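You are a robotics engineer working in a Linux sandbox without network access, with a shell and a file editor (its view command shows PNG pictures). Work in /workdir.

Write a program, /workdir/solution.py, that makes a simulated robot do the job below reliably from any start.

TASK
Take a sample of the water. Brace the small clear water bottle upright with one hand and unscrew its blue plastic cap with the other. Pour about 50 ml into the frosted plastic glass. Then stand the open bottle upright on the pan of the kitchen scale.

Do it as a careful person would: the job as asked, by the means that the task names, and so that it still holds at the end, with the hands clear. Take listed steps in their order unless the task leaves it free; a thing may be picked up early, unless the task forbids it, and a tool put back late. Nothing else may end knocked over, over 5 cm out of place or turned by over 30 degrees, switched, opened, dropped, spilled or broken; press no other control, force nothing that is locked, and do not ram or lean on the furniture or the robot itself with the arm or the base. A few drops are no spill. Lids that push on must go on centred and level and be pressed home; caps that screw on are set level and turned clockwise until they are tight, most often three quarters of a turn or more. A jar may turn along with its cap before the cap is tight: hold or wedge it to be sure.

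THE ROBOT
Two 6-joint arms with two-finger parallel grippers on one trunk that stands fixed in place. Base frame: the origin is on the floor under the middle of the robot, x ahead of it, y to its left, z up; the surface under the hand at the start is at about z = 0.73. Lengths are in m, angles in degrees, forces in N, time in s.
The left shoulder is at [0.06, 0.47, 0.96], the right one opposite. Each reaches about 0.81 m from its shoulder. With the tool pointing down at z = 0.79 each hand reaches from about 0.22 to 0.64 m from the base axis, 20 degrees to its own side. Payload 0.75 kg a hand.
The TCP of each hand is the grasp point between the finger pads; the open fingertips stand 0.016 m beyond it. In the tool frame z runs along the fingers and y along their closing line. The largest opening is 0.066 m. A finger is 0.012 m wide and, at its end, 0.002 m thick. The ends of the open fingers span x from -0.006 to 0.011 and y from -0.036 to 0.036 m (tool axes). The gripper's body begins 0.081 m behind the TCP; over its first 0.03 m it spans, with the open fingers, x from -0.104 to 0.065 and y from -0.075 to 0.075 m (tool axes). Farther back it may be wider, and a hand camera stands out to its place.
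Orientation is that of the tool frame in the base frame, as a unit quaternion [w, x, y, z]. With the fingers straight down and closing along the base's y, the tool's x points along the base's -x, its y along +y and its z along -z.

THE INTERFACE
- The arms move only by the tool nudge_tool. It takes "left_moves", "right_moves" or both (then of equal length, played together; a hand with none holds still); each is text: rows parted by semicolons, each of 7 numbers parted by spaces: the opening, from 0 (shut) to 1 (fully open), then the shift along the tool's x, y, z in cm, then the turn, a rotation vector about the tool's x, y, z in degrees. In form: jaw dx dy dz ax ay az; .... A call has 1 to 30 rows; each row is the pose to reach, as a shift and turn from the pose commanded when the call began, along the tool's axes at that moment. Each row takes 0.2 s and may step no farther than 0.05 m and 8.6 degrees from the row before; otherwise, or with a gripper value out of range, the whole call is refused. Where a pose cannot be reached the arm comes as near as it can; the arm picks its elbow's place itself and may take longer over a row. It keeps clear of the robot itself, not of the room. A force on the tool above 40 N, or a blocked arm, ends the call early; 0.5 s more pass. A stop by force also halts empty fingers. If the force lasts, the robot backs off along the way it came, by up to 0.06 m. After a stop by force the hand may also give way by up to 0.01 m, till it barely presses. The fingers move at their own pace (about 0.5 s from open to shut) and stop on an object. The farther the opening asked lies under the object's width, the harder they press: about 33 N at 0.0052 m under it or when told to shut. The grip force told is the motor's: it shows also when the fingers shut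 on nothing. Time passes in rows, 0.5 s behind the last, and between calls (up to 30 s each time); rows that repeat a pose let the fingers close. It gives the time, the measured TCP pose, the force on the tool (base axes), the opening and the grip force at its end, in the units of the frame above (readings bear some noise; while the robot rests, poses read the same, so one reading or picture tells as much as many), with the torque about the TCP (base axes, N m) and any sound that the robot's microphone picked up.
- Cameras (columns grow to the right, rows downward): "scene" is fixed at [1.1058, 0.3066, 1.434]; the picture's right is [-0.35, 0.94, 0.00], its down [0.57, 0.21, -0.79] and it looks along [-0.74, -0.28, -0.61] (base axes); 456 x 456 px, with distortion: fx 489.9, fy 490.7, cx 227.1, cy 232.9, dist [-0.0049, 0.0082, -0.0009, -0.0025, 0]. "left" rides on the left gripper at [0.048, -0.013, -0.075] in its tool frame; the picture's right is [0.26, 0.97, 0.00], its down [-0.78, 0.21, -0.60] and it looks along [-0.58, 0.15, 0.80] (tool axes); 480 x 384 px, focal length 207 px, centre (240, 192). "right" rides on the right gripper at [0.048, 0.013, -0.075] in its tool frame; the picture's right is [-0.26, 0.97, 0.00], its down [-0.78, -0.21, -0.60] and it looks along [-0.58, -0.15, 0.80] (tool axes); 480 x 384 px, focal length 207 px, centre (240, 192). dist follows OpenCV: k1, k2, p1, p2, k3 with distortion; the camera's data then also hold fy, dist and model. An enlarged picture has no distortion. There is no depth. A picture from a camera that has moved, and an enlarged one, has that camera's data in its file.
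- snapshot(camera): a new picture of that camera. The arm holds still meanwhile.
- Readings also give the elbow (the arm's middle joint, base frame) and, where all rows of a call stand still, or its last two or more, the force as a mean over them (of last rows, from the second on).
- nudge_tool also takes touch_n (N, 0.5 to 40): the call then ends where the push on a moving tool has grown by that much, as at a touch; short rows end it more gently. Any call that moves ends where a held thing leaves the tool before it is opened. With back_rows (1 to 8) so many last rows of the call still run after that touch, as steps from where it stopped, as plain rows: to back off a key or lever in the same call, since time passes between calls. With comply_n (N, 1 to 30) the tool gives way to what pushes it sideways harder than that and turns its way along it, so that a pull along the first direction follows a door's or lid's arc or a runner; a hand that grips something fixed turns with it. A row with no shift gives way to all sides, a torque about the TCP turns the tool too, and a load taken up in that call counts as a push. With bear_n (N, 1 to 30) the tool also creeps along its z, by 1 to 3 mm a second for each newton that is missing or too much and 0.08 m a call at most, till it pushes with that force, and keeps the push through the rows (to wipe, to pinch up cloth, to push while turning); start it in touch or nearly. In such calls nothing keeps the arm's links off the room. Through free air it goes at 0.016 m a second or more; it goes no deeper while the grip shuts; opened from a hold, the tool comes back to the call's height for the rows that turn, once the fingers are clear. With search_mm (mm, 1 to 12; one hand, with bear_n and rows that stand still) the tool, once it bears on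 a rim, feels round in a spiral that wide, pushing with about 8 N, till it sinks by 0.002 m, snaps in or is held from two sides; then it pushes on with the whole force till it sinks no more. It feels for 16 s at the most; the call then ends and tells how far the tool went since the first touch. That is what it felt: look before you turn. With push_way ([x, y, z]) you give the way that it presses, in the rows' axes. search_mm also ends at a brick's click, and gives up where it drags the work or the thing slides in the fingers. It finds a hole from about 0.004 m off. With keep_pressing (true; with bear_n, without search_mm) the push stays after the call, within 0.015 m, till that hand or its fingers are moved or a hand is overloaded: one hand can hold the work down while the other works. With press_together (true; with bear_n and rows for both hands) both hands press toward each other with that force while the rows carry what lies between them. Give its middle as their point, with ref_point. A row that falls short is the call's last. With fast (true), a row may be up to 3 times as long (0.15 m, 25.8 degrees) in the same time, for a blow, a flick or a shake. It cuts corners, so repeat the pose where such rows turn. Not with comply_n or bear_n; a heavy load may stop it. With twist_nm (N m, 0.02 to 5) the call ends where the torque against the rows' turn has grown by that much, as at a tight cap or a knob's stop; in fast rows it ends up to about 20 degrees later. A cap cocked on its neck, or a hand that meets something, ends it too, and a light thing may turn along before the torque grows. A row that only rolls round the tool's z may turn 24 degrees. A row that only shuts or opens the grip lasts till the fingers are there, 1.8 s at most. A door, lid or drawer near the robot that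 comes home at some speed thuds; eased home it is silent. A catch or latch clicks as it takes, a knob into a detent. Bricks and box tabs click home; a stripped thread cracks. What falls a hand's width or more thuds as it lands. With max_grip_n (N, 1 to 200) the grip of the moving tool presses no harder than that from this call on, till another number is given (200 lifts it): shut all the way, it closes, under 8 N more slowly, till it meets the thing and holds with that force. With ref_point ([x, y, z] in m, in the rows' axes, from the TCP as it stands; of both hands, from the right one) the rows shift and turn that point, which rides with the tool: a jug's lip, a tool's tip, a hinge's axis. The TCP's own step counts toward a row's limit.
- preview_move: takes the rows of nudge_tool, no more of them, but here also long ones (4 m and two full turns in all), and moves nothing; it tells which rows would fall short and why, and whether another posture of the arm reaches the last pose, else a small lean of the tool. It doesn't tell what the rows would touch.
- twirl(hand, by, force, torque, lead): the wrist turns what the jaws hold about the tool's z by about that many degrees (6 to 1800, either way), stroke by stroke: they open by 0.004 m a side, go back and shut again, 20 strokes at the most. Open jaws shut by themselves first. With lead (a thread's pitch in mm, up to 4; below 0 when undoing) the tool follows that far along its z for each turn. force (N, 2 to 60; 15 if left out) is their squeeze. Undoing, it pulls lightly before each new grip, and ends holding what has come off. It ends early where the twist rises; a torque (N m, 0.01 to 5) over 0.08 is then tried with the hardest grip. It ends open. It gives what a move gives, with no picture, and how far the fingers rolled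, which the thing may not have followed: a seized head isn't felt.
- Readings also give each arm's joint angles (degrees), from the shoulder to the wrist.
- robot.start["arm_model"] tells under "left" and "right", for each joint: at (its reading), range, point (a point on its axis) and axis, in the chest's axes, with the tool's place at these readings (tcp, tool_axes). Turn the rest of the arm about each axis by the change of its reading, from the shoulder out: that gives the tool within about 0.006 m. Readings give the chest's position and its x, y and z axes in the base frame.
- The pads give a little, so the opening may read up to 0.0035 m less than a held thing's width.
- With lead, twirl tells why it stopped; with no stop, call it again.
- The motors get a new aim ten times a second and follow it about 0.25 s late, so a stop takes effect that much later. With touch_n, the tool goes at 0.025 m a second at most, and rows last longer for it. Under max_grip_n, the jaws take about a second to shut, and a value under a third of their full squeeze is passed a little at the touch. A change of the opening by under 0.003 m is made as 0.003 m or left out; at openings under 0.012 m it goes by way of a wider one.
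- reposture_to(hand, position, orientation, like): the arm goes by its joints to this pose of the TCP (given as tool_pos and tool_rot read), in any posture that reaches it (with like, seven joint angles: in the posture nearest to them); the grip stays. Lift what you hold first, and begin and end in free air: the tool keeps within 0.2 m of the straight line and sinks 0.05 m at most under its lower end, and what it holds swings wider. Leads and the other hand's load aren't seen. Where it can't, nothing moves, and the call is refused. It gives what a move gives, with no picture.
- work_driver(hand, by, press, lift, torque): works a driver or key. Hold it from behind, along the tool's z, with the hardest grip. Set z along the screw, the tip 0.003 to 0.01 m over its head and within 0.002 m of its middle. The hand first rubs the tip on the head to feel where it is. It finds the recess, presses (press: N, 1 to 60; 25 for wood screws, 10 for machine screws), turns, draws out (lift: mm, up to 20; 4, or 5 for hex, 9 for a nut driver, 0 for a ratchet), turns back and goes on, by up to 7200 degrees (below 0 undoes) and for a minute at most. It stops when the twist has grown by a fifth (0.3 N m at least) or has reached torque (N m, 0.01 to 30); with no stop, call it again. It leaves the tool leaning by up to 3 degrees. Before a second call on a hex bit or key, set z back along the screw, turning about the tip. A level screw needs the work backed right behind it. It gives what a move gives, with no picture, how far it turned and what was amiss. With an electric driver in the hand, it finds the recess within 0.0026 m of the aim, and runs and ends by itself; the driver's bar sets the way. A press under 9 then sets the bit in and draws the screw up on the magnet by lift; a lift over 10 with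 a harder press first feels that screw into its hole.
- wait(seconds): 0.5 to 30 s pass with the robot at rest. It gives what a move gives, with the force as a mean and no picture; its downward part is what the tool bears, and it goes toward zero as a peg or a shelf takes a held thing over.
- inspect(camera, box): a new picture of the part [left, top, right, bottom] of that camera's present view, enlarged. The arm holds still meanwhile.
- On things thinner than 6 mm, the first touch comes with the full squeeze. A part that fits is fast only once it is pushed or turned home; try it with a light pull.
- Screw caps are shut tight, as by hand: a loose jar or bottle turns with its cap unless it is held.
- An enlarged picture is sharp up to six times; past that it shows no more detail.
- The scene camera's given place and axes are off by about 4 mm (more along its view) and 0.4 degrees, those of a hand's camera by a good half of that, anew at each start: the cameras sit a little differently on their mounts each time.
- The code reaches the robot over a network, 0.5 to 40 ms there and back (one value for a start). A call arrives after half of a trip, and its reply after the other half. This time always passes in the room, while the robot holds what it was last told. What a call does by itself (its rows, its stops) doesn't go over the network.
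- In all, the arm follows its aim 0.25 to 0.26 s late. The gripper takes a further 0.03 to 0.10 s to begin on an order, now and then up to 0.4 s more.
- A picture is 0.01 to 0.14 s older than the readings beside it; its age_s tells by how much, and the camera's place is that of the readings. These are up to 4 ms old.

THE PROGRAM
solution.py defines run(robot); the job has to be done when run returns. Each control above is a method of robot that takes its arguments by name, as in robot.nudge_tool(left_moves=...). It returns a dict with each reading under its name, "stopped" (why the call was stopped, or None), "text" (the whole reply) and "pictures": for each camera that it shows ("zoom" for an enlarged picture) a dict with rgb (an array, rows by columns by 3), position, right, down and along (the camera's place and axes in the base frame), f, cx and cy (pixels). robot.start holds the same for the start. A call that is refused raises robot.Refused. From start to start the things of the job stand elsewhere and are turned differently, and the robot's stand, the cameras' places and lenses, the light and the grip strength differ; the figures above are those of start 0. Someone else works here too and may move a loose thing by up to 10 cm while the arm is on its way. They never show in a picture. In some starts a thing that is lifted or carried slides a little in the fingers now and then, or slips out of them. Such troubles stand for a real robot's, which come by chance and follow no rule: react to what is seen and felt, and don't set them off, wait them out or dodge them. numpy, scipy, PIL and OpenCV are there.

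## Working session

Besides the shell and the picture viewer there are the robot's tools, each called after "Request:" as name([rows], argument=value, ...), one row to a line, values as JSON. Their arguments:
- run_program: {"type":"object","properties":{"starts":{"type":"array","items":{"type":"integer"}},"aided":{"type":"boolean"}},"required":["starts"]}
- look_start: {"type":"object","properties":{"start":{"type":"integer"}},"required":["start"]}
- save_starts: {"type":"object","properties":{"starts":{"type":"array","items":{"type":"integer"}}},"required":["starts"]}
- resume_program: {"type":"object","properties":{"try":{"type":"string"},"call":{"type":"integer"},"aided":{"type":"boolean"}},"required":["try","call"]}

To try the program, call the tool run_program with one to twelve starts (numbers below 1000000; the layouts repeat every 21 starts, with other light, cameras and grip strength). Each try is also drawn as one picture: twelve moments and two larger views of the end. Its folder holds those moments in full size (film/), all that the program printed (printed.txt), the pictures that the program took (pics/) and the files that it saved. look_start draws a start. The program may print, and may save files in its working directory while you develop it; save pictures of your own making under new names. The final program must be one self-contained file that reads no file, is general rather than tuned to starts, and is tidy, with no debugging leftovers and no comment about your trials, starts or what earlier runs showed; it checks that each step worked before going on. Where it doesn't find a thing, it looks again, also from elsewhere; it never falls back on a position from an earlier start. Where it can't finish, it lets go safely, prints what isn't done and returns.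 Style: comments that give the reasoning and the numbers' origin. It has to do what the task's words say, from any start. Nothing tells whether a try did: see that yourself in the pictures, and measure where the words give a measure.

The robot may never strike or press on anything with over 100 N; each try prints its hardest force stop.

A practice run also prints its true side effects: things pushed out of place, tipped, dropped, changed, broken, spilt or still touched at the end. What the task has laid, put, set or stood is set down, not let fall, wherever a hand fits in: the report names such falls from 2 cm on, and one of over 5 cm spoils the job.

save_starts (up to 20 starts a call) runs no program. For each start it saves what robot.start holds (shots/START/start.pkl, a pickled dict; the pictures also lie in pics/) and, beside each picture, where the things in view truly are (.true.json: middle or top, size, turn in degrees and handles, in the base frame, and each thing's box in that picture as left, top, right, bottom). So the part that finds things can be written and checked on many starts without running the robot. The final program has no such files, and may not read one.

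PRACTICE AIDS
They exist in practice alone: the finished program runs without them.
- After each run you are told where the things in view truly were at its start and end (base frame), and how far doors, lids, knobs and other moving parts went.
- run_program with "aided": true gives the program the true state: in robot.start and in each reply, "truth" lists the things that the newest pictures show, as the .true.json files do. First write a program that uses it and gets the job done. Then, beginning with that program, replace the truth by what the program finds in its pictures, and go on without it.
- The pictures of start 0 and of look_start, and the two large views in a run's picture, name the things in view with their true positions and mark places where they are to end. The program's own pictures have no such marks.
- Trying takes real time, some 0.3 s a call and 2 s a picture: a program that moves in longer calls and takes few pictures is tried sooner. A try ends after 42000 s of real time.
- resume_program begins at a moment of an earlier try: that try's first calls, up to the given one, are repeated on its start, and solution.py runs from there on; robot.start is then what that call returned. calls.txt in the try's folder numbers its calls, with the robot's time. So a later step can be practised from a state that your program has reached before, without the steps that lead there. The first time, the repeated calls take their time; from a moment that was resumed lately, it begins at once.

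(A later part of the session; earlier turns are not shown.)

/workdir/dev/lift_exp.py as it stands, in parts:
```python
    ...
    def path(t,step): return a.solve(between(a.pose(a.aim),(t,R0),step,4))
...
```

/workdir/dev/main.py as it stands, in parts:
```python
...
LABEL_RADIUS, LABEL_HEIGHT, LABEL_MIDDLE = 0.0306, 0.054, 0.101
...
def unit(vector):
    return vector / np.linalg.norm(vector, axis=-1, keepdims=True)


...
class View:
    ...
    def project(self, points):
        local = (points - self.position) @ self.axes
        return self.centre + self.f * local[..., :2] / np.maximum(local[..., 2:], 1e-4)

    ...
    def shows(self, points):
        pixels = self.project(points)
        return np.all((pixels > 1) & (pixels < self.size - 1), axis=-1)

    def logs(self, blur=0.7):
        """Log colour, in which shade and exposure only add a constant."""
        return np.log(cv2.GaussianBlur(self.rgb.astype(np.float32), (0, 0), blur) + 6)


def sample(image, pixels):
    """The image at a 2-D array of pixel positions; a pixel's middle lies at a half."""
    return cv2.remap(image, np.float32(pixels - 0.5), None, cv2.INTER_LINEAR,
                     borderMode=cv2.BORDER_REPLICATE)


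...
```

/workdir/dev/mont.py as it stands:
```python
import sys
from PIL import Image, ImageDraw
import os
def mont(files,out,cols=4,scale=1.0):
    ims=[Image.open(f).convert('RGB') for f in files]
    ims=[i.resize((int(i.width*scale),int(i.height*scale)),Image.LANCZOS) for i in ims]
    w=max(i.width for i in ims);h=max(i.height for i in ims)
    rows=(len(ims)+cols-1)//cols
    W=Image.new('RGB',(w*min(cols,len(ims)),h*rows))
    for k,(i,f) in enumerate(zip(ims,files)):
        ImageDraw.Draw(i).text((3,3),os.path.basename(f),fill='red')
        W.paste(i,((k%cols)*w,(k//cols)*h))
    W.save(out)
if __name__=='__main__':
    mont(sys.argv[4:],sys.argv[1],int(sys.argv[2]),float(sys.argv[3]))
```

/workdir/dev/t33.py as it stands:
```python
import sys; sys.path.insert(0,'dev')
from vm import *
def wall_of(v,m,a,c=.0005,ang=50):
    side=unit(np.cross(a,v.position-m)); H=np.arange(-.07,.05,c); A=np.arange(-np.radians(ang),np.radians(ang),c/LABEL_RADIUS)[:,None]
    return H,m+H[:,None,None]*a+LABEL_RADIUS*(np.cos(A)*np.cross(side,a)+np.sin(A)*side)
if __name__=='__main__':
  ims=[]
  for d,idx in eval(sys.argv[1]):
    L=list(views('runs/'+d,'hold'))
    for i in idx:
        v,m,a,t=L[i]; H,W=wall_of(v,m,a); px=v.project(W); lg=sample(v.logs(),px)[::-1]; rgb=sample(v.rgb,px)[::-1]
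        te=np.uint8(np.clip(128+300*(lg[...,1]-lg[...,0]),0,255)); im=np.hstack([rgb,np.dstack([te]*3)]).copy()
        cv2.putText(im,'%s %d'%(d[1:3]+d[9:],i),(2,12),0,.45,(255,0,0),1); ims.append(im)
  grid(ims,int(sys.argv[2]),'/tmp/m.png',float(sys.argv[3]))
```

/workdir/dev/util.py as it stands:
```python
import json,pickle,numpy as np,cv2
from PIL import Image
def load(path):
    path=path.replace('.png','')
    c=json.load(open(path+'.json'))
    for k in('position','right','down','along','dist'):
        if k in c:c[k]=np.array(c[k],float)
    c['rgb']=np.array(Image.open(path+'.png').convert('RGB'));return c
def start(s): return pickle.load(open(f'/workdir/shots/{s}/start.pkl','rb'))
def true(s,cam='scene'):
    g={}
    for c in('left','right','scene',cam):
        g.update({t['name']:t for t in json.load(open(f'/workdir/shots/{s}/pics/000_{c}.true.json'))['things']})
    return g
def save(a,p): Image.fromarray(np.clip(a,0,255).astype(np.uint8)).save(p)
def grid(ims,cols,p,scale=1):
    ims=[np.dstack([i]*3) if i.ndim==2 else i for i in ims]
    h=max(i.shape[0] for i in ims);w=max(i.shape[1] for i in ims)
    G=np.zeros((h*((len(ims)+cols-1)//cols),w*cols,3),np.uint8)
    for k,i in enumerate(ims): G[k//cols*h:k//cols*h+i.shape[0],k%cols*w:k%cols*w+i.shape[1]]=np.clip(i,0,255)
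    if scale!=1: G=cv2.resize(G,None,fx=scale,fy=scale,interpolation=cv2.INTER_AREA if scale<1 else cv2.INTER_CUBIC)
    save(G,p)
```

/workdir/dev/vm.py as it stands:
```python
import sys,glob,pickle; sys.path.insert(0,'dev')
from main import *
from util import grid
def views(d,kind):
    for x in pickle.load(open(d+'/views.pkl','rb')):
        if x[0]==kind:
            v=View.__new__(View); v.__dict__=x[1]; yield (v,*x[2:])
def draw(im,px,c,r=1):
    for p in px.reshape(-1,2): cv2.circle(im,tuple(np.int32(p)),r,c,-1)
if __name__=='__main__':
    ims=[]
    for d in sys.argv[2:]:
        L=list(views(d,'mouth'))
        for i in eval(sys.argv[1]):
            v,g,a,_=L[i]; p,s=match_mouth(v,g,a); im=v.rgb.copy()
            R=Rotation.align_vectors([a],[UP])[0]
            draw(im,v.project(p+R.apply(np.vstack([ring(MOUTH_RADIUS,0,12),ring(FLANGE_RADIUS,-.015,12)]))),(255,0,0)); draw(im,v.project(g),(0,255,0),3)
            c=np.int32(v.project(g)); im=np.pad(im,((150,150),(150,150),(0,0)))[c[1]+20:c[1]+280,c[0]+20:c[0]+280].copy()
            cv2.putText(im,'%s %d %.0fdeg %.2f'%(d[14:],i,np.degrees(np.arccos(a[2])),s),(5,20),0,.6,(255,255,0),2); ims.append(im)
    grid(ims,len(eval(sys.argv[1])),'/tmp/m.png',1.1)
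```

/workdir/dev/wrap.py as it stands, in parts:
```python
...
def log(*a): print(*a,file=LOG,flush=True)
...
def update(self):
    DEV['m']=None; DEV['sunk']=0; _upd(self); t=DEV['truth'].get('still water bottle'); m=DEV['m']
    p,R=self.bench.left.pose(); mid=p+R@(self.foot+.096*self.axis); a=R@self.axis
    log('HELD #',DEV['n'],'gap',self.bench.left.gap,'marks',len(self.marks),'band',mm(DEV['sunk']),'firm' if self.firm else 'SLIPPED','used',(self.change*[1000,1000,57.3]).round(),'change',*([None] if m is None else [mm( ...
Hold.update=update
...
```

```bash
cd /workdir; grep -E "HELD|>> (lift|pour|put_back|close_on|stand)|RAISE|REST|l.grip" runs/030_start17/log.txt | sed -E 's/true-believed in tool/tb/; s/marks [0-9]+ //; s/ dq .* gap/ gap/; s/ q \[.*//' | awk '/HELD/{k=$0; sub(/.*used/,"",k); sub(/change.*/,"",k); if(k==p && $0!~/SLIP/) next; p=k} {print}' | cut -c1-190; python dev/mont.py /tmp/m.png 6 0.7 runs/030_start{8,2,14,16,17,18}/rest.png
```

```text
#62 t=62.3 >> close_on_bottle [ 0.3395 -0.113   0.73  ] -84.41035889278415
#73 t=75.6   l.grip at [ 339. -122.  837.] off [ 0.1 -1.3  1.8] gap 0.0512 F [-8.1, 13.0, 7.7]
#93 t=120.4 >> pour
#93 t=120.4 >> lift
HELD # 94 gap 0.0511 band 0 firm used [0. 0. 0.] change None tb [-0.7 -0.5  0.9] tilt 0 believed 0.4
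HELD # 99 gap 0.0507 band 16.2 firm used [14.  0. -7.] change [14.1  0.5] [-6.9  1.2] tb [ 1.9 -0.6  1.7] tilt 1 believed 6.8
HELD # 101 gap 0.0507 band 16.4 SLIPPED used [16.  1. -3.] change [16.   1.4] [-3.   1.2] tb [ 0.8 -1.3  1.6] tilt 6 believed 3.8
#101 t=127.4 >> put_back
HELD # 102 gap 0.0507 band 16.4 SLIPPED used [16.  1. -2.] change [16.3  1.3] [-2.5  1.3] tb [ 0.5 -1.3  1.7] tilt 6 believed 4.3
#108 t=138.3 >> close_on_bottle [ 0.3389 -0.1159  0.73  ] -84.41035889278415
#124 t=155.3   l.grip at [ 338. -124.  836.] off [0.2 0.  1.2] gap 0.0508 F [-8.1, 13.5, 8.0]
HELD # 125 gap 0.0508 band 0 firm used [0. 0. 0.] change None tb [ 0.1  0.8 -0.7] tilt 0 believed 0.0
HELD # 128 gap 0.0511 band 30.4 SLIPPED used [28.  3. -6.] change [28.4  3.3] [-6.  3.] tb [0.9 0.6 0. ] tilt 2 believed 5.8
#128 t=158.2 >> put_back
HELD # 129 gap 0.0511 band 30.4 SLIPPED used [28.  3. -7.] change [28.  3.] [-6.8  3.1] tb [1.3 0.6 0.3] tilt 2 believed 6.6
#132 t=164.5 >> close_on_bottle [ 0.3373 -0.1188  0.73  ] -84.41035889278415
#149 t=182.5   l.grip at [ 338. -125.  838.] off [ 0.3 -1.2  3.3] gap 0.0507 F [-3.9, 8.3, 5.5]
HELD # 150 gap 0.0507 band 0 firm used [0. 0. 0.] change None tb [ 0.1  0.4 -0.7] tilt 0 believed 0.0
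HELD # 154 gap 0.0501 band 29.4 SLIPPED used [30.  5. -2.] change [30.4  5. ] [-2.   2.1] tb [-3.2 -0.7 -2.5] tilt 5 believed 2.3
#154 t=186.4 >> put_back
HELD # 155 gap 0.0501 band 29.4 SLIPPED used [30.  5. -2.] change [30.3  5. ] [-2.2  2.2] tb [-3.1 -0.7 -2.5] tilt 5 believed 2.4
#158 t=192.6 >> close_on_bottle [ 0.3377 -0.1188  0.73  ] -84.41035889278415
#166 t=202.4   l.grip at [ 336. -132.  834.] off [-0.3 -0.6 -1.5] gap 0.05 F [-4.9, 9.8, 6.8]
HELD # 167 gap 0.05 band 0 firm used [0. 0. 0.] change None tb [ 0.3  0.5 -2. ] tilt 0 believed 0.0
HELD # 171 gap 0.05 band 0.2 firm used [-0.  0. -0.] change [-0.1  0. ] [-0.3 -0. ] tb [ 0.4 -0.1 -1.5] tilt 0 believed 0.4
HELD # 173 gap 0.05 band 0.0 firm used [ 0.  0. -0.] change [0. 0.] [-0.1 -0.1] tb [ 0.8 -0.7 -1.2] tilt 0 believed 0.4
HELD # 179 gap 0.0497 band 0.8 firm used [ 3. -2. -3.] change [ 2.6 -2.3] [-2.8 -0.4] tb [-1.8  0.  -5.5] tilt 4 believed 3.4
HELD # 184 gap 0.0498 band 4.6 firm used [ 6. -1. -4.] change [ 5.8 -1.5] [-4.  0.] tb [ 0.  2. -6.] tilt 39 believed 39.8
HELD # 188 gap 0.0498 band 4.8 firm used [ 6. -1. -3.] change [ 6.2 -1.4] [-3.3  0. ] tb [-0.8  1.6 -5.9] tilt 41 believed 42.3
HELD # 196 gap 0.0498 band 5.0 firm used [ 7. -1. -2.] change [ 6.8 -1.1] [-2.1  0. ] tb [-0.8  2.2 -5.5] tilt 45 believed 46.6
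HELD # 200 gap 0.0498 band 36.4 SLIPPED used [38. -1. -2.] change None tb [-32.4   2.2  -5.6] tilt 47 believed 47.6
   RAISE pour the bottle has slipped
#204 t=237.7 >> pour
#204 t=237.7 >> lift
HELD # 205 gap 0.0498 band 4.8 SLIPPED used [ 7. -1. -1.] change [ 7.2 -1. ] [-1.2  0.1] tb [-3.  -0.  -5.9] tilt 3 believed 1.2
#205 t=237.8 >> put_back
HELD # 206 gap 0.0498 band 4.8 SLIPPED used [ 7. -1. -3.] change [ 6.5 -1.3] [-2.6  0.1] tb [-2.2  1.  -6. ] tilt 3 believed 0.6
#212 t=256.9 >> close_on_bottle [ 0.3357 -0.126   0.73  ] -84.41035889278415
#220 t=266.4   l.grip at [ 334. -138.  834.] off [-0.1 -1.  -1.3] gap 0.0503 F [-3.0, 8.9, 6.5]
HELD # 221 gap 0.0503 band 0 firm used [0. 0. 0.] change None tb [ 0.3  0.4 -1.5] tilt 0 believed 0.0
HELD # 224 gap 0.0503 band 0.0 firm used [ 0. -0. -0.] change [ 0. -0.] [-0.2 -0. ] tb [ 0.3 -0.3 -0.6] tilt 0 believed 0.5
HELD # 226 gap 0.0498 band -0.8 firm used [ 1. -2. -2.] change [ 1.2 -1.6] [-1.9 -0.5] tb [ 0.4 -0.7 -1. ] tilt 1 believed 1.5
HELD # 235 gap 0.0498 band -0.8 firm used [ 3. -1.  0.] change [ 2.5 -1.2] [ 0.5 -0.4] tb [-2.8  1.1 -5.5] tilt 2 believed 1.2
HELD # 239 gap 0.0498 band -0.2 firm used [ 1. -2. -2.] change [ 1.2 -1.6] [-2.  -0.3] tb [-0.7  2.4 -4.6] tilt 39 believed 39.4
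HELD # 247 gap 0.0498 band 0.0 firm used [ 2. -1.  0.] change [ 2.4 -1.2] [ 0.3 -0.4] tb [-1.2  3.6 -5.3] tilt 44 believed 44.4
HELD # 251 gap 0.0498 band 0.2 firm used [ 3. -1.  1.] change [ 2.8 -1.2] [ 0.8 -0.3] tb [-1.4  2.7 -5.1] tilt 46 believed 46.2
HELD # 255 gap 0.0498 band 0.2 firm used [ 3. -1.  0.] change [ 2.5 -1.4] [ 0.2 -0.3] tb [-1.3  2.7 -4.5] tilt 47 believed 47.3
HELD # 259 gap 0.0498 band 0.0 firm used [ 2. -1. -0.] change [ 2.  -1.2] [-0.4 -0.4] tb [-0.6  2.4 -5.3] tilt 50 believed 50.1
HELD # 263 gap 0.0498 band -13.8 firm used [-12.  -1.  -0.] change None tb [14.4  3.  -5.5] tilt 52 believed 52.3
HELD # 267 gap 0.0498 band -13.8 firm used [-15.  -1.  -0.] change None tb [16.2  2.3 -5.5] tilt 54 believed 53.8
HELD # 271 gap 0.0498 band -14.4 SLIPPED used [-15.  -1.  -0.] change None tb [17.8  2.9 -4.5] tilt 56 believed 56.0
   RAISE pour the bottle has slipped
#276 t=311.7 >> pour
#276 t=311.7 >> lift
HELD # 277 gap 0.0498 band 0.2 SLIPPED used [ 3. -1.  1.] change [ 2.7 -1.2] [ 0.7 -0.4] tb [-2.9  1.4 -4.8] tilt 2 believed 1.2
#277 t=311.9 >> put_back
HELD # 278 gap 0.0498 band 0.2 SLIPPED used [ 2. -1.  0.] change [ 2.4 -1.3] [ 0.1 -0.4] tb [-2.6  1.4 -4.8] tilt 2 believed 0.6
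#284 t=331.0 >> close_on_bottle [ 0.3338 -0.1316  0.73  ] -84.41035889278415
#295 t=343.3   l.grip at [ 333. -145.  834.] off [ 0.3  0.  -1.4] gap 0.051 F [-4.9, 9.4, 6.0]
HELD # 296 gap 0.051 band 0 firm used [0. 0. 0.] change None tb [ 0.3 -0.  -1.6] tilt 0 believed 0.0
HELD # 299 gap 0.0508 band 0.2 firm used [-0.  0. -1.] change [-0.4  0.1] [-1.3  0.1] tb [ 0.9 -0.6 -1.9] tilt 0 believed 0.9
HELD # 301 gap 0.0508 band 0.2 firm used [-0. -0. -1.] change [-0.3 -0.1] [-1.4  0.1] tb [ 1.  -0.7 -1.5] tilt 1 believed 0.3
HELD # 307 gap 0.0496 band 7.4 firm used [ 8. -2. -6.] change [ 7.8 -1.9] [-5.5  0.9] tb [-1.   1.4 -5.9] tilt 5 believed 4.9
HELD # 311 gap 0.0496 band 6.0 firm used [ 7. -2. -6.] change [ 7.5 -2.1] [-6.2  0.9] tb [ 1.1  2.7 -5. ] tilt 40 believed 39.8
HELD # 315 gap 0.0496 band 6.0 firm used [10. -1. -0.] change [10.3 -0.9] [-0.5  0.8] tb [-1.4  3.5 -5.6] tilt 41 believed 42.9
HELD # 319 gap 0.0496 band 6.0 firm used [ 8. -2. -5.] change [ 8.1 -1.8] [-5.   0.9] tb [ 0.4  2.9 -5.3] tilt 43 believed 43.2
HELD # 323 gap 0.0496 band 6.0 firm used [10. -1. -1.] change [ 9.8 -1. ] [-1.4  0.9] tb [-1.  3. -6.] tilt 47 believed 47.7
HELD # 327 gap 0.0496 band 35.8 SLIPPED used [38. -1. -1.] change None tb [-29.2   2.8  -5.6] tilt 47 believed 47.4
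   RAISE pour the bottle has slipped
#331 t=376.2 >> pour
#331 t=376.2 >> lift
HELD # 332 gap 0.0496 band 6.8 SLIPPED used [ 8. -2. -6.] change [ 7.7 -1.9] [-5.7  0.9] tb [-0.6  1.8 -5.4] tilt 4 believed 4.0
#332 t=376.3 >> put_back
HELD # 333 gap 0.0496 band 7.0 SLIPPED used [10. -1. -1.] change [10.2 -0.8] [-0.6  0.9] tb [-3.2  1.8 -6.1] tilt 4 believed 1.2
#341 t=397.5 >> close_on_bottle [ 0.3322 -0.1397  0.73  ] -84.41035889278415
#356 t=413.2   l.grip at [ 336. -152.  834.] off [ 0.7  0.7 -1.1] gap 0.0503 F [-3.9, 7.2, 5.4]
HELD # 357 gap 0.0503 band 0 firm used [0. 0. 0.] change None tb [ 0.5  0.6 -3. ] tilt 0 believed 0.0
HELD # 360 gap 0.0503 band 0.2 firm used [-0. -0. -1.] change [-0.3 -0.1] [-1.2 -0.2] tb [ 0.6  0.  -2.2] tilt 1 believed 0.9
HELD # 368 gap 0.0501 band 0.2 firm used [-0.  0. -1.] change [-0.1  0. ] [-0.9 -0.2] tb [-1.9  2.  -5.9] tilt 2 believed 1.6
HELD # 372 gap 0.0501 band 59.0 SLIPPED used [59.  0. -1.] change None tb [-58.7   3.2  -5.6] tilt 40 believed 39.8
   RAISE pour the bottle has slipped
#375 t=441.3 >> pour
#375 t=441.3 >> lift
HELD # 376 gap 0.0501 band 1.2 SLIPPED used [-0.  0. -1.] change [-0.2  0. ] [-1.1 -0.3] tb [-0.7  1.9 -6.2] tilt 0 believed 0.5
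#376 t=441.5 >> put_back
HELD # 377 gap 0.0501 band 1.0 SLIPPED used [-1. -0. -3.] change [-0.8 -0.4] [-2.6 -0.1] tb [-0.1  1.9 -5.9] tilt 0 believed 1.8
#383 t=461.0 >> close_on_bottle [ 0.3347 -0.1481  0.73  ] -84.41035889278415
#398 t=477.2   l.grip at [ 337. -154.  842.] off [ 0.6 -1.   7. ] gap 0.0498 F [-6.3, 11.6, 8.5]
HELD # 399 gap 0.0498 band 0 firm used [0. 0. 0.] change None tb [ 0.4  0.9 -2.5] tilt 0 believed 0.0
HELD # 402 gap 0.0498 band 0.4 firm used [ 0.  0. -1.] change [0.2 0. ] [-0.8 -0.5] tb [ 0.2  0.7 -1.8] tilt 1 believed 0.7
HELD # 404 gap 0.0496 band 2.6 firm used [ 4. -2. -3.] change [ 3.6 -1.7] [-3.4 -0.3] tb [-0.2 -0.9 -0.8] tilt 2 believed 2.7
HELD # 410 gap 0.0496 band 5.6 firm used [ 7. -1. -2.] change [ 6.5 -1.2] [-2.5 -0.2] tb [-2.1  1.7 -5.4] tilt 2 believed 1.4
HELD # 414 gap 0.0497 band -1.4 firm used [-0. -1. -2.] change None tb [ 9.2  3.1 -3.8] tilt 39 believed 39.7
HELD # 418 gap 0.0497 band -1.4 firm used [-1. -1. -2.] change None tb [10.3  3.3 -3. ] tilt 41 believed 41.9
HELD # 426 gap 0.0497 band -1.6 firm used [ 3. -3. -0.] change [ 2.8 -2.7] [-0.4  0.9] tb [ 7.1  3.8 -1.7] tilt 46 believed 46.9
HELD # 430 gap 0.0497 band -1.8 firm used [ 1. -3. -0.] change None tb [ 8.9  3.6 -1.9] tilt 47 believed 48.0
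HELD # 450 gap 0.0497 band 9.8 firm used [11.  0. -6.] change [10.7  0.5] [-5.9  0.4] tb [-1.1  3.6 -4.9] tilt 57 believed 56.9
HELD # 454 gap 0.0497 band -1.8 firm used [-3.  0. -6.] change None tb [13.7  2.8 -5.2] tilt 60 believed 60.6
HELD # 458 gap 0.0497 band -1.8 firm used [-5.  0. -6.] change None tb [16.5  3.6 -4.8] tilt 61 believed 61.5
HELD # 462 gap 0.0497 band -0.6 firm used [-4.  0. -6.] change None tb [15.6  3.2 -5.1] tilt 64 believed 63.9
HELD # 474 gap 0.0497 band 0.2 firm used [-3.  0. -6.] change None tb [14.7  2.6 -4.4] tilt 70 believed 70.2
HELD # 478 gap 0.0497 band 9.4 firm used [11.  1. -6.] change [10.8  0.6] [-5.7  0.4] tb [ 0.7  2.9 -4.5] tilt 72 believed 72.3
HELD # 482 gap 0.0497 band 9.6 firm used [10.  0. -7.] change [10.3  0.4] [-6.7  0.4] tb [ 0.6  3.5 -4.8] tilt 74 believed 73.6
HELD # 498 gap 0.0497 band 9.4 firm used [10.  1. -7.] change [10.2  0.6] [-6.8  0.3] tb [ 1.9  3.3 -5.4] tilt 79 believed 79.1
HELD # 502 gap 0.0497 band 10.0 firm used [10.  0. -7.] change [10.3  0.5] [-6.7  0.4] tb [ 1.8  3.  -4.3] tilt 81 believed 80.5
HELD # 510 gap 0.0497 band 10.0 firm used [11.  1. -6.] change [10.5  0.5] [-6.3  0.4] tb [ 1.8  2.6 -4.3] tilt 82 believed 82.2
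HELD # 514 gap 0.0497 band 10.2 firm used [10.  0. -7.] change [10.2  0.3] [-7.1  0.5] tb [ 1.5  3.2 -5.1] tilt 83 believed 82.6
REST 49.7 [49.7 49.7 49.7] after [46.2  4.3] lag 0.83 tilt 85.0
#567 t=542.0 >> stand_on_scale
#567 t=542.0 >> lift
```

View /tmp/m.png

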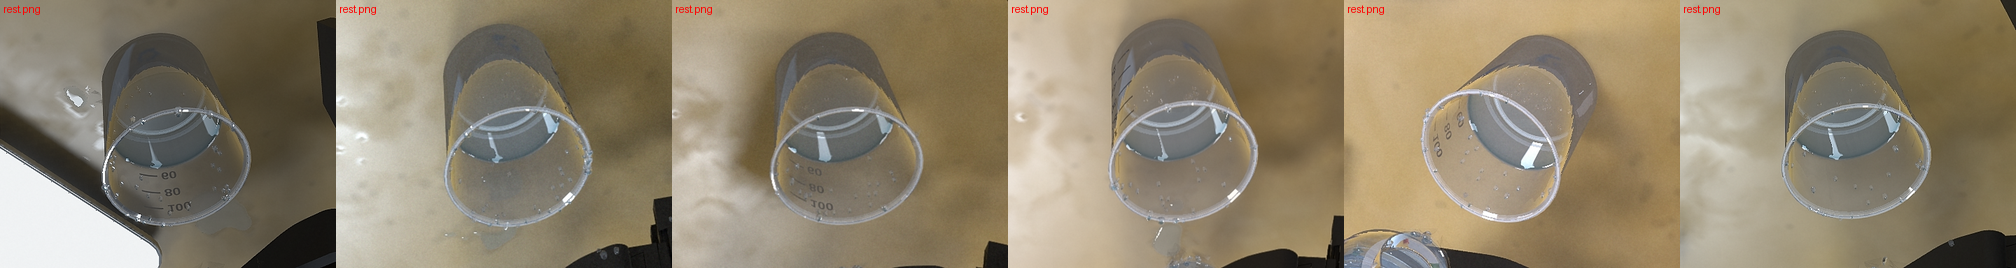

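```bash
cd /workdir; python - <<'E'
import re
L=[l for l in open('/workdir/runs/030_start17/log.txt') if l.startswith('HELD')]
print([(i,l.split()[2]) for i,l in enumerate(L) if l.split()[2] in('196','200','259','263','327','372','414','450','454','399','357')])
E
python dev/t33.py "[('030_start17',[11,17,18,31,32,46,53,57,61,70,71,72])]" 6 1.5
```

```text
[(17, '196'), (18, '200'), (30, '259'), (31, '263'), (44, '327'), (47, '357'), (51, '372'), (54, '399'), (58, '414'), (67, '450'), (68, '454')]
```

View /tmp/m.png

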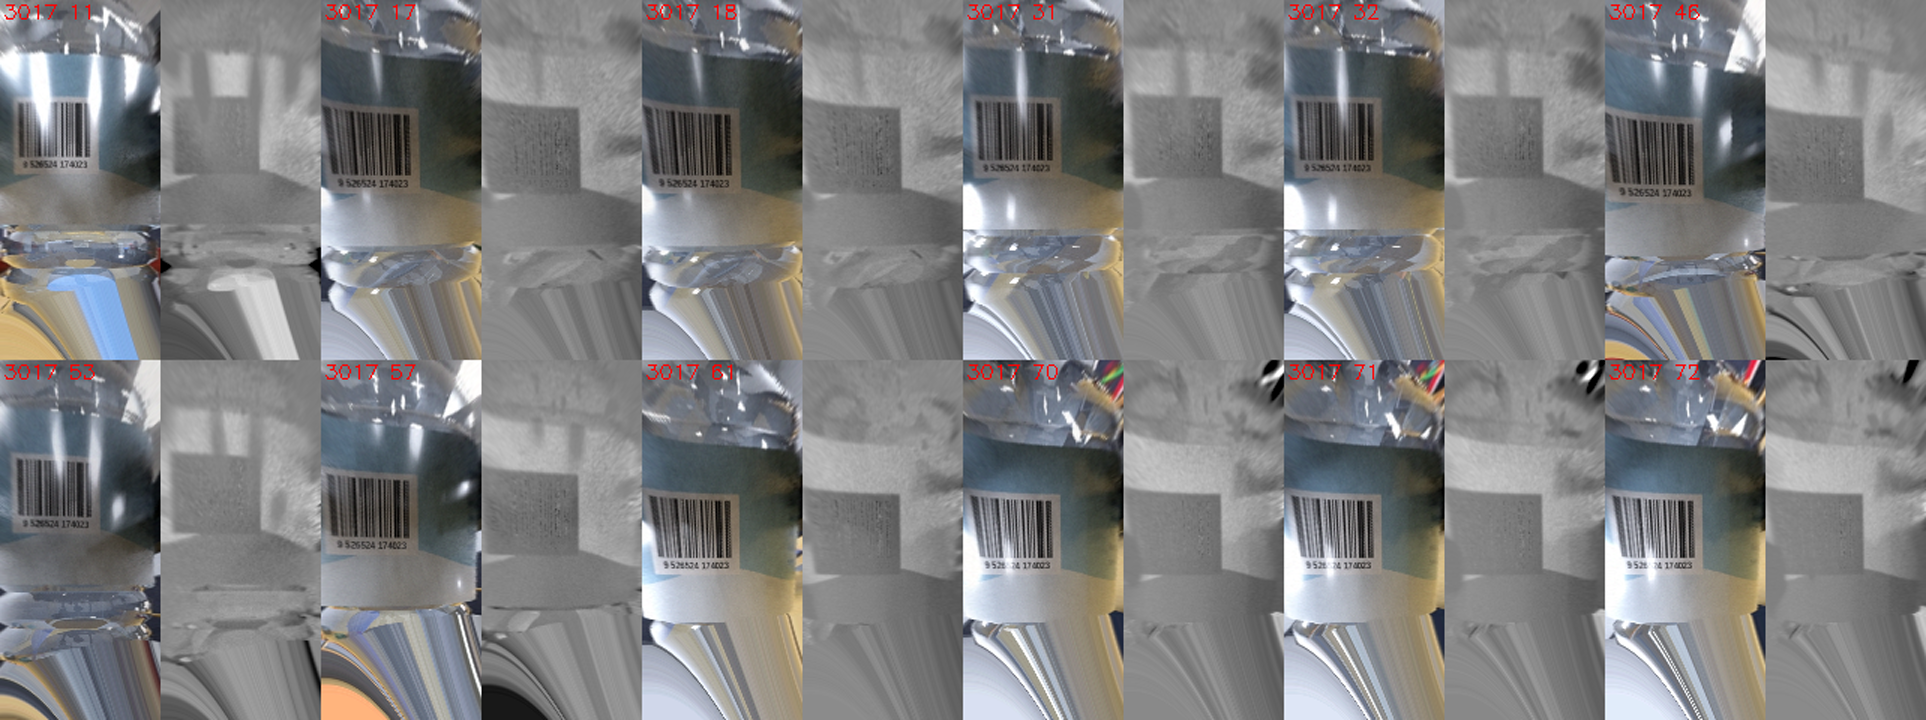

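```bash
cd /workdir; cat > dev/t36.py <<'E'
import sys,re,os; sys.path.insert(0,'dev')
from vm import *
P=dict(sig=1.5,clip=.03,lo=-.022,hi=.031,ang=45,sp=12,c=.001)
for a in sys.argv[2:]: k,v=a.split('='); P[k]=float(v)
class T:
    def __init__(s,v,m,a):
        c=P['c']; side=unit(np.cross(a,v.position-m)); s.H=np.arange(-.075,.055,c); A=np.arange(-np.radians(P['ang']+P['sp']),np.radians(P['ang']+P['sp']),c/LABEL_RADIUS)[:,None]
        s.W=m+s.H[:,None,None]*a+LABEL_RADIUS*(np.cos(A)*np.cross(side,a)+np.sin(A)*side); k=int(np.radians(P['sp'])*LABEL_RADIUS/c)
        s.rows=(s.H>P['lo'])&(s.H<P['hi']); s.ref=s.f(v)[s.rows][:,k:-k].copy()
    def f(s,v):
        lg=sample(v.logs(1.0),v.project(s.W)); t=cv2.GaussianBlur(lg[...,1]-lg[...,0],(0,0),P['sig']*.001/P['c'])
        return np.float32(np.clip(np.gradient(t,axis=0)*.001/P['c'],-P['clip'],P['clip'])*v.shows(s.W))
    def fit(s,v):
        S=cv2.matchTemplate(s.f(v),s.ref,cv2.TM_CCORR).max(1)/np.sum(s.ref**2); i=np.argmax(S); far=np.abs(np.arange(len(S))-i)*P['c']>.007
        return (np.argmax(s.rows)-i)*P['c']*1000,S[i],S[far].max()
E=[]
for d in sorted(glob.glob(sys.argv[1])):
    if not os.path.exists(d+'/views.pkl'): continue
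    prev=None; out=[]; first=True
    for k,(v,m0,a0,t) in enumerate(views(d,'hold')):
        if prev is None or not np.allclose(prev,m0):
            prev=m0; h=None; out.append('REF'); last=0
            if first and int(d[5:8])<30: first=False; continue
        if h is None: h=T(v,m0,a0); continue
        r=h.fit(v); E.append(r)
        if abs(r[0]-last)>2.5 or r[2]>.8*r[1]: out.append('[%d] %.0f %.2f/%.2f'%(k,*r)); last=r[0]
    if len(out)>1 and P.get('v',1): print(d[5:],' | '.join(out))
E=np.array(E); print(len(E),'score',np.percentile(E[:,1],[0,1,5,50]).round(2),'ratio',np.percentile(E[:,2]/E[:,1],[50,95,99,100]).round(2))
E
python dev/t36.py 'runs/0[23]*' | cut -c1-900
```

```text
020_start1 REF | [4] 9 0.70/0.40 | [5] 13 0.86/0.66 | [6] 18 0.52/0.43 | [7] 21 0.46/0.46 | [8] 21 0.46/0.46 | [9] 7 0.47/0.47 | [10] 21 0.47/0.46 | [11] 8 0.46/0.46 | [12] 21 0.46/0.46 | [13] 21 0.46/0.46 | [14] 21 0.47/0.46 | [15] 21 0.47/0.47 | [16] 8 0.46/0.46 | [17] 21 0.47/0.47 | [18] 21 0.47/0.47 | [19] 21 0.47/0.46
020_start7 REF | REF | [5] 14 0.69/0.51 | REF | REF
021_start1 REF | [6] 5 0.56/0.27 | [8] 5 0.47/0.38 | [9] 5 0.44/0.41 | [10] 5 0.46/0.43 | [11] 5 0.50/0.44
021_start7 REF | REF | REF | REF | [11] 4 0.82/0.38
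022_start2 REF | [2] 29 0.67/0.20 | REF | [6] 30 0.31/0.15 | [8] 33 0.28/0.12 | [9] 34 0.21/0.20 | [10] 20 0.20/0.18 | [11] 21 0.20/0.19 | [12] 6 0.24/0.18 | [13] 6 0.23/0.19 | [14] 32 0.23/0.18 | [17] 33 0.24/0.23 | [18] 21 0.23/0.22 | [19] 27 0.22/0.16 | [20] 32 0.31/0.13
022_start7 REF | [4] 16 0.63/0.51 | [5] 16 0.58/0.47 | [6] 16 0.57/0.48 | [7] 16 0.56/0.49 | [8] 16 0.53/0.49 | [9] 0 0.52/0.51 | [10] -1 0.52/0.51 | [11] 16 0.54/0.52 | [12] 16 0.55/0.54 | [13] 16 0.56/0.55 | [14] 16 0.56/0.56 | [15] -1 0.57/0.56 | [16] 16 0.64/0.50 | [17] 16 0.60/0.48
023_start2 REF | [5] 3 0.48/0.19
027_start2 REF | [9] 3 0.46/0.24 | [31] 6 0.47/0.32
027_start4 REF | [2] 27 0.60/0.14 | REF | REF | REF | REF | REF | [50] 3 0.49/0.17 | [51] 9 0.50/0.28
027_start5 REF | [31] 4 0.46/0.23
027_start6 REF | [2] 18 0.67/0.57 | [3] 18 0.67/0.56 | REF | [32] 4 0.63/0.36
029_start11 REF | [3] -13 0.63/0.27 | [5] -23 0.39/0.21
029_start4 REF | [2] 31 0.31/0.14 | REF | [19] 6 0.44/0.29 | REF
029_start8 REF | [5] -7 0.43/0.20 | [7] -11 0.47/0.26 | [9] -15 0.51/0.20 | [12] -22 0.32/0.28
029_start9 REF | [2] 19 0.49/0.34 | REF | [8] 6 0.44/0.23 | [15] 9 0.41/0.28 | [34] 12 0.50/0.33
030_start17 REF | [1] 16 0.73/0.28 | REF | [5] 31 0.68/0.17 | REF | [8] 30 0.57/0.19 | REF | [14] 5 0.48/0.22 | REF | REF | [39] 8 0.49/0.15 | REF | REF | [56] 3 0.68/0.26 | [58] 12 0.69/0.18
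759 score [0.2  0.23 0.43 0.81] ratio [0.31 0.8  0.99 1.  ]
```

```bash
cd /workdir; sed -i "s/t=cv2.GaussianBlur(lg\[...,1\]-lg\[...,0\],/t=lg[...,1]-lg[...,0]; t=cv2.morphologyEx(t,cv2.MORPH_OPEN,np.ones((int(P.get('op',1)),)*2,np.uint8)); t=cv2.GaussianBlur(t,/" dev/t36.py; for o in "sig=2.5" "sig=2.5 clip=.015" "sig=1.5 op=3" "sig=2.5 op=3" "sig=2.5 op=5 clip=.02" "sig=3.5 op=3 clip=.02" "sig=2.5 op=3 ang=35"; do echo "$o: $(python dev/t36.py 'runs/0[23]*' $o v=0)"; done
```

```text
sig=2.5: 759 score [0.23 0.27 0.55 0.88] ratio [0.3  0.74 0.91 0.98]
sig=2.5 clip=.015: 759 score [0.26 0.33 0.47 0.83] ratio [0.37 0.88 0.98 0.99]
sig=1.5 op=3: 759 score [0.19 0.25 0.43 0.8 ] ratio [0.27 0.64 0.87 0.99]
sig=2.5 op=3: 759 score [0.24 0.29 0.52 0.86] ratio [0.29 0.6  0.85 0.99]
sig=2.5 op=5 clip=.02: 759 score [0.28 0.33 0.53 0.85] ratio [0.33 0.69 0.83 0.98]
sig=3.5 op=3 clip=.02: 759 score [0.31 0.35 0.55 0.89] ratio [0.43 0.7  0.83 0.98]
sig=2.5 op=3 ang=35: 759 score [0.25 0.3  0.59 0.87] ratio [0.29 0.58 0.75 0.93]
```

```bash
cd /workdir; for o in "sig=2.5 op=3 ang=30" "sig=2.5 op=5 ang=35" "sig=2.5 op=3 ang=35 clip=.05" "sig=2.5 op=3 ang=35 clip=1"  "sig=2.5 op=3 ang=35 hi=.036" "sig=2.5 op=3 ang=35 lo=-.03" ; do echo "$o: $(python dev/t36.py 'runs/0[23]*' $o v=0)"; done; python dev/t36.py 'runs/0[23]*' sig=2.5 op=3 ang=35 clip=1 | cut -c1-500
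```

```text
sig=2.5 op=3 ang=30: 759 score [0.23 0.31 0.6  0.86] ratio [0.29 0.58 0.75 0.97]
sig=2.5 op=5 ang=35: 759 score [0.26 0.31 0.57 0.86] ratio [0.3  0.6  0.74 0.96]
sig=2.5 op=3 ang=35 clip=.05: 759 score [0.25 0.3  0.59 0.87] ratio [0.29 0.59 0.75 0.93]
sig=2.5 op=3 ang=35 clip=1: 759 score [0.25 0.3  0.59 0.87] ratio [0.29 0.59 0.78 0.94]
sig=2.5 op=3 ang=35 hi=.036: 759 score [0.24 0.3  0.4  0.87] ratio [0.3  0.59 0.75 0.96]
sig=2.5 op=3 ang=35 lo=-.03: 759 score [0.24 0.3  0.57 0.87] ratio [0.25 0.56 0.73 0.93]
020_start1 REF | [4] 9 0.72/0.23 | [5] 13 0.80/0.33 | [6] 17 0.79/0.38
020_start7 REF | REF | [5] 13 0.69/0.34 | REF | REF
021_start1 REF | [6] 6 0.54/0.22 | [16] 3 0.66/0.37
021_start7 REF | REF | REF | REF | [11] 3 0.85/0.29
022_start2 REF | [2] 29 0.80/0.32 | REF | [6] 30 0.36/0.19 | [9] 33 0.32/0.20 | [12] 33 0.25/0.20 | [18] 33 0.31/0.29
022_start7 REF | [4] 16 0.67/0.33
023_start2 REF | [9] 4 0.63/0.16
027_start2 REF | [31] 5 0.62/0.36
027_start4 REF | [2] 27 0.78/0.19 | REF | REF | [10] 3 0.82/0.30 | REF | REF | REF | [50] 3 0.69/0.23 | [51] 9 0.63/0.27
027_start5 REF | [31] 3 0.57/0.31
027_start6 REF | [2] 18 0.69/0.37 | REF | [32] 3 0.83/0.33
029_start11 REF | [3] -13 0.73/0.23 | [5] -23 0.45/0.30 | [6] -23 0.58/0.54 | [7] 30 0.64/0.53 | [8] -23 0.67/0.30
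029_start4 REF | [2] 33 0.36/0.21 | REF | [19] 6 0.56/0.35 | REF
029_start8 REF | [3] -3 0.84/0.28 | [5] -7 0.76/0.24 | [7] -10 0.71/0.25 | [9] -15 0.74/0.22 | [10] -12 0.75/0.28 | [12] -21 0.51/0.26
029_start9 REF | [2] 20 0.59/0.33 | REF | [8] 6 0.59/0.31 | [18] 11 0.63/0.34 | [31] 12 0.62/0.50 | [32] 12 0.61/0.50 | [33] 12 0.61/0.49
030_start17 REF | [1] 16 0.95/0.26 | REF | [5] 30 0.95/0.32 | REF | [8] 29 0.81/0.20 | REF | [14] 5 0.73/0.23 | REF | REF | [39] 7 0.67/0.23 | REF | REF | [57] 5 0.88/0.33 | [58] 12 0.90/0.39
759 score [0.25 0.3  0.59 0.87] ratio [0.29 0.59 0.78 0.94]
```

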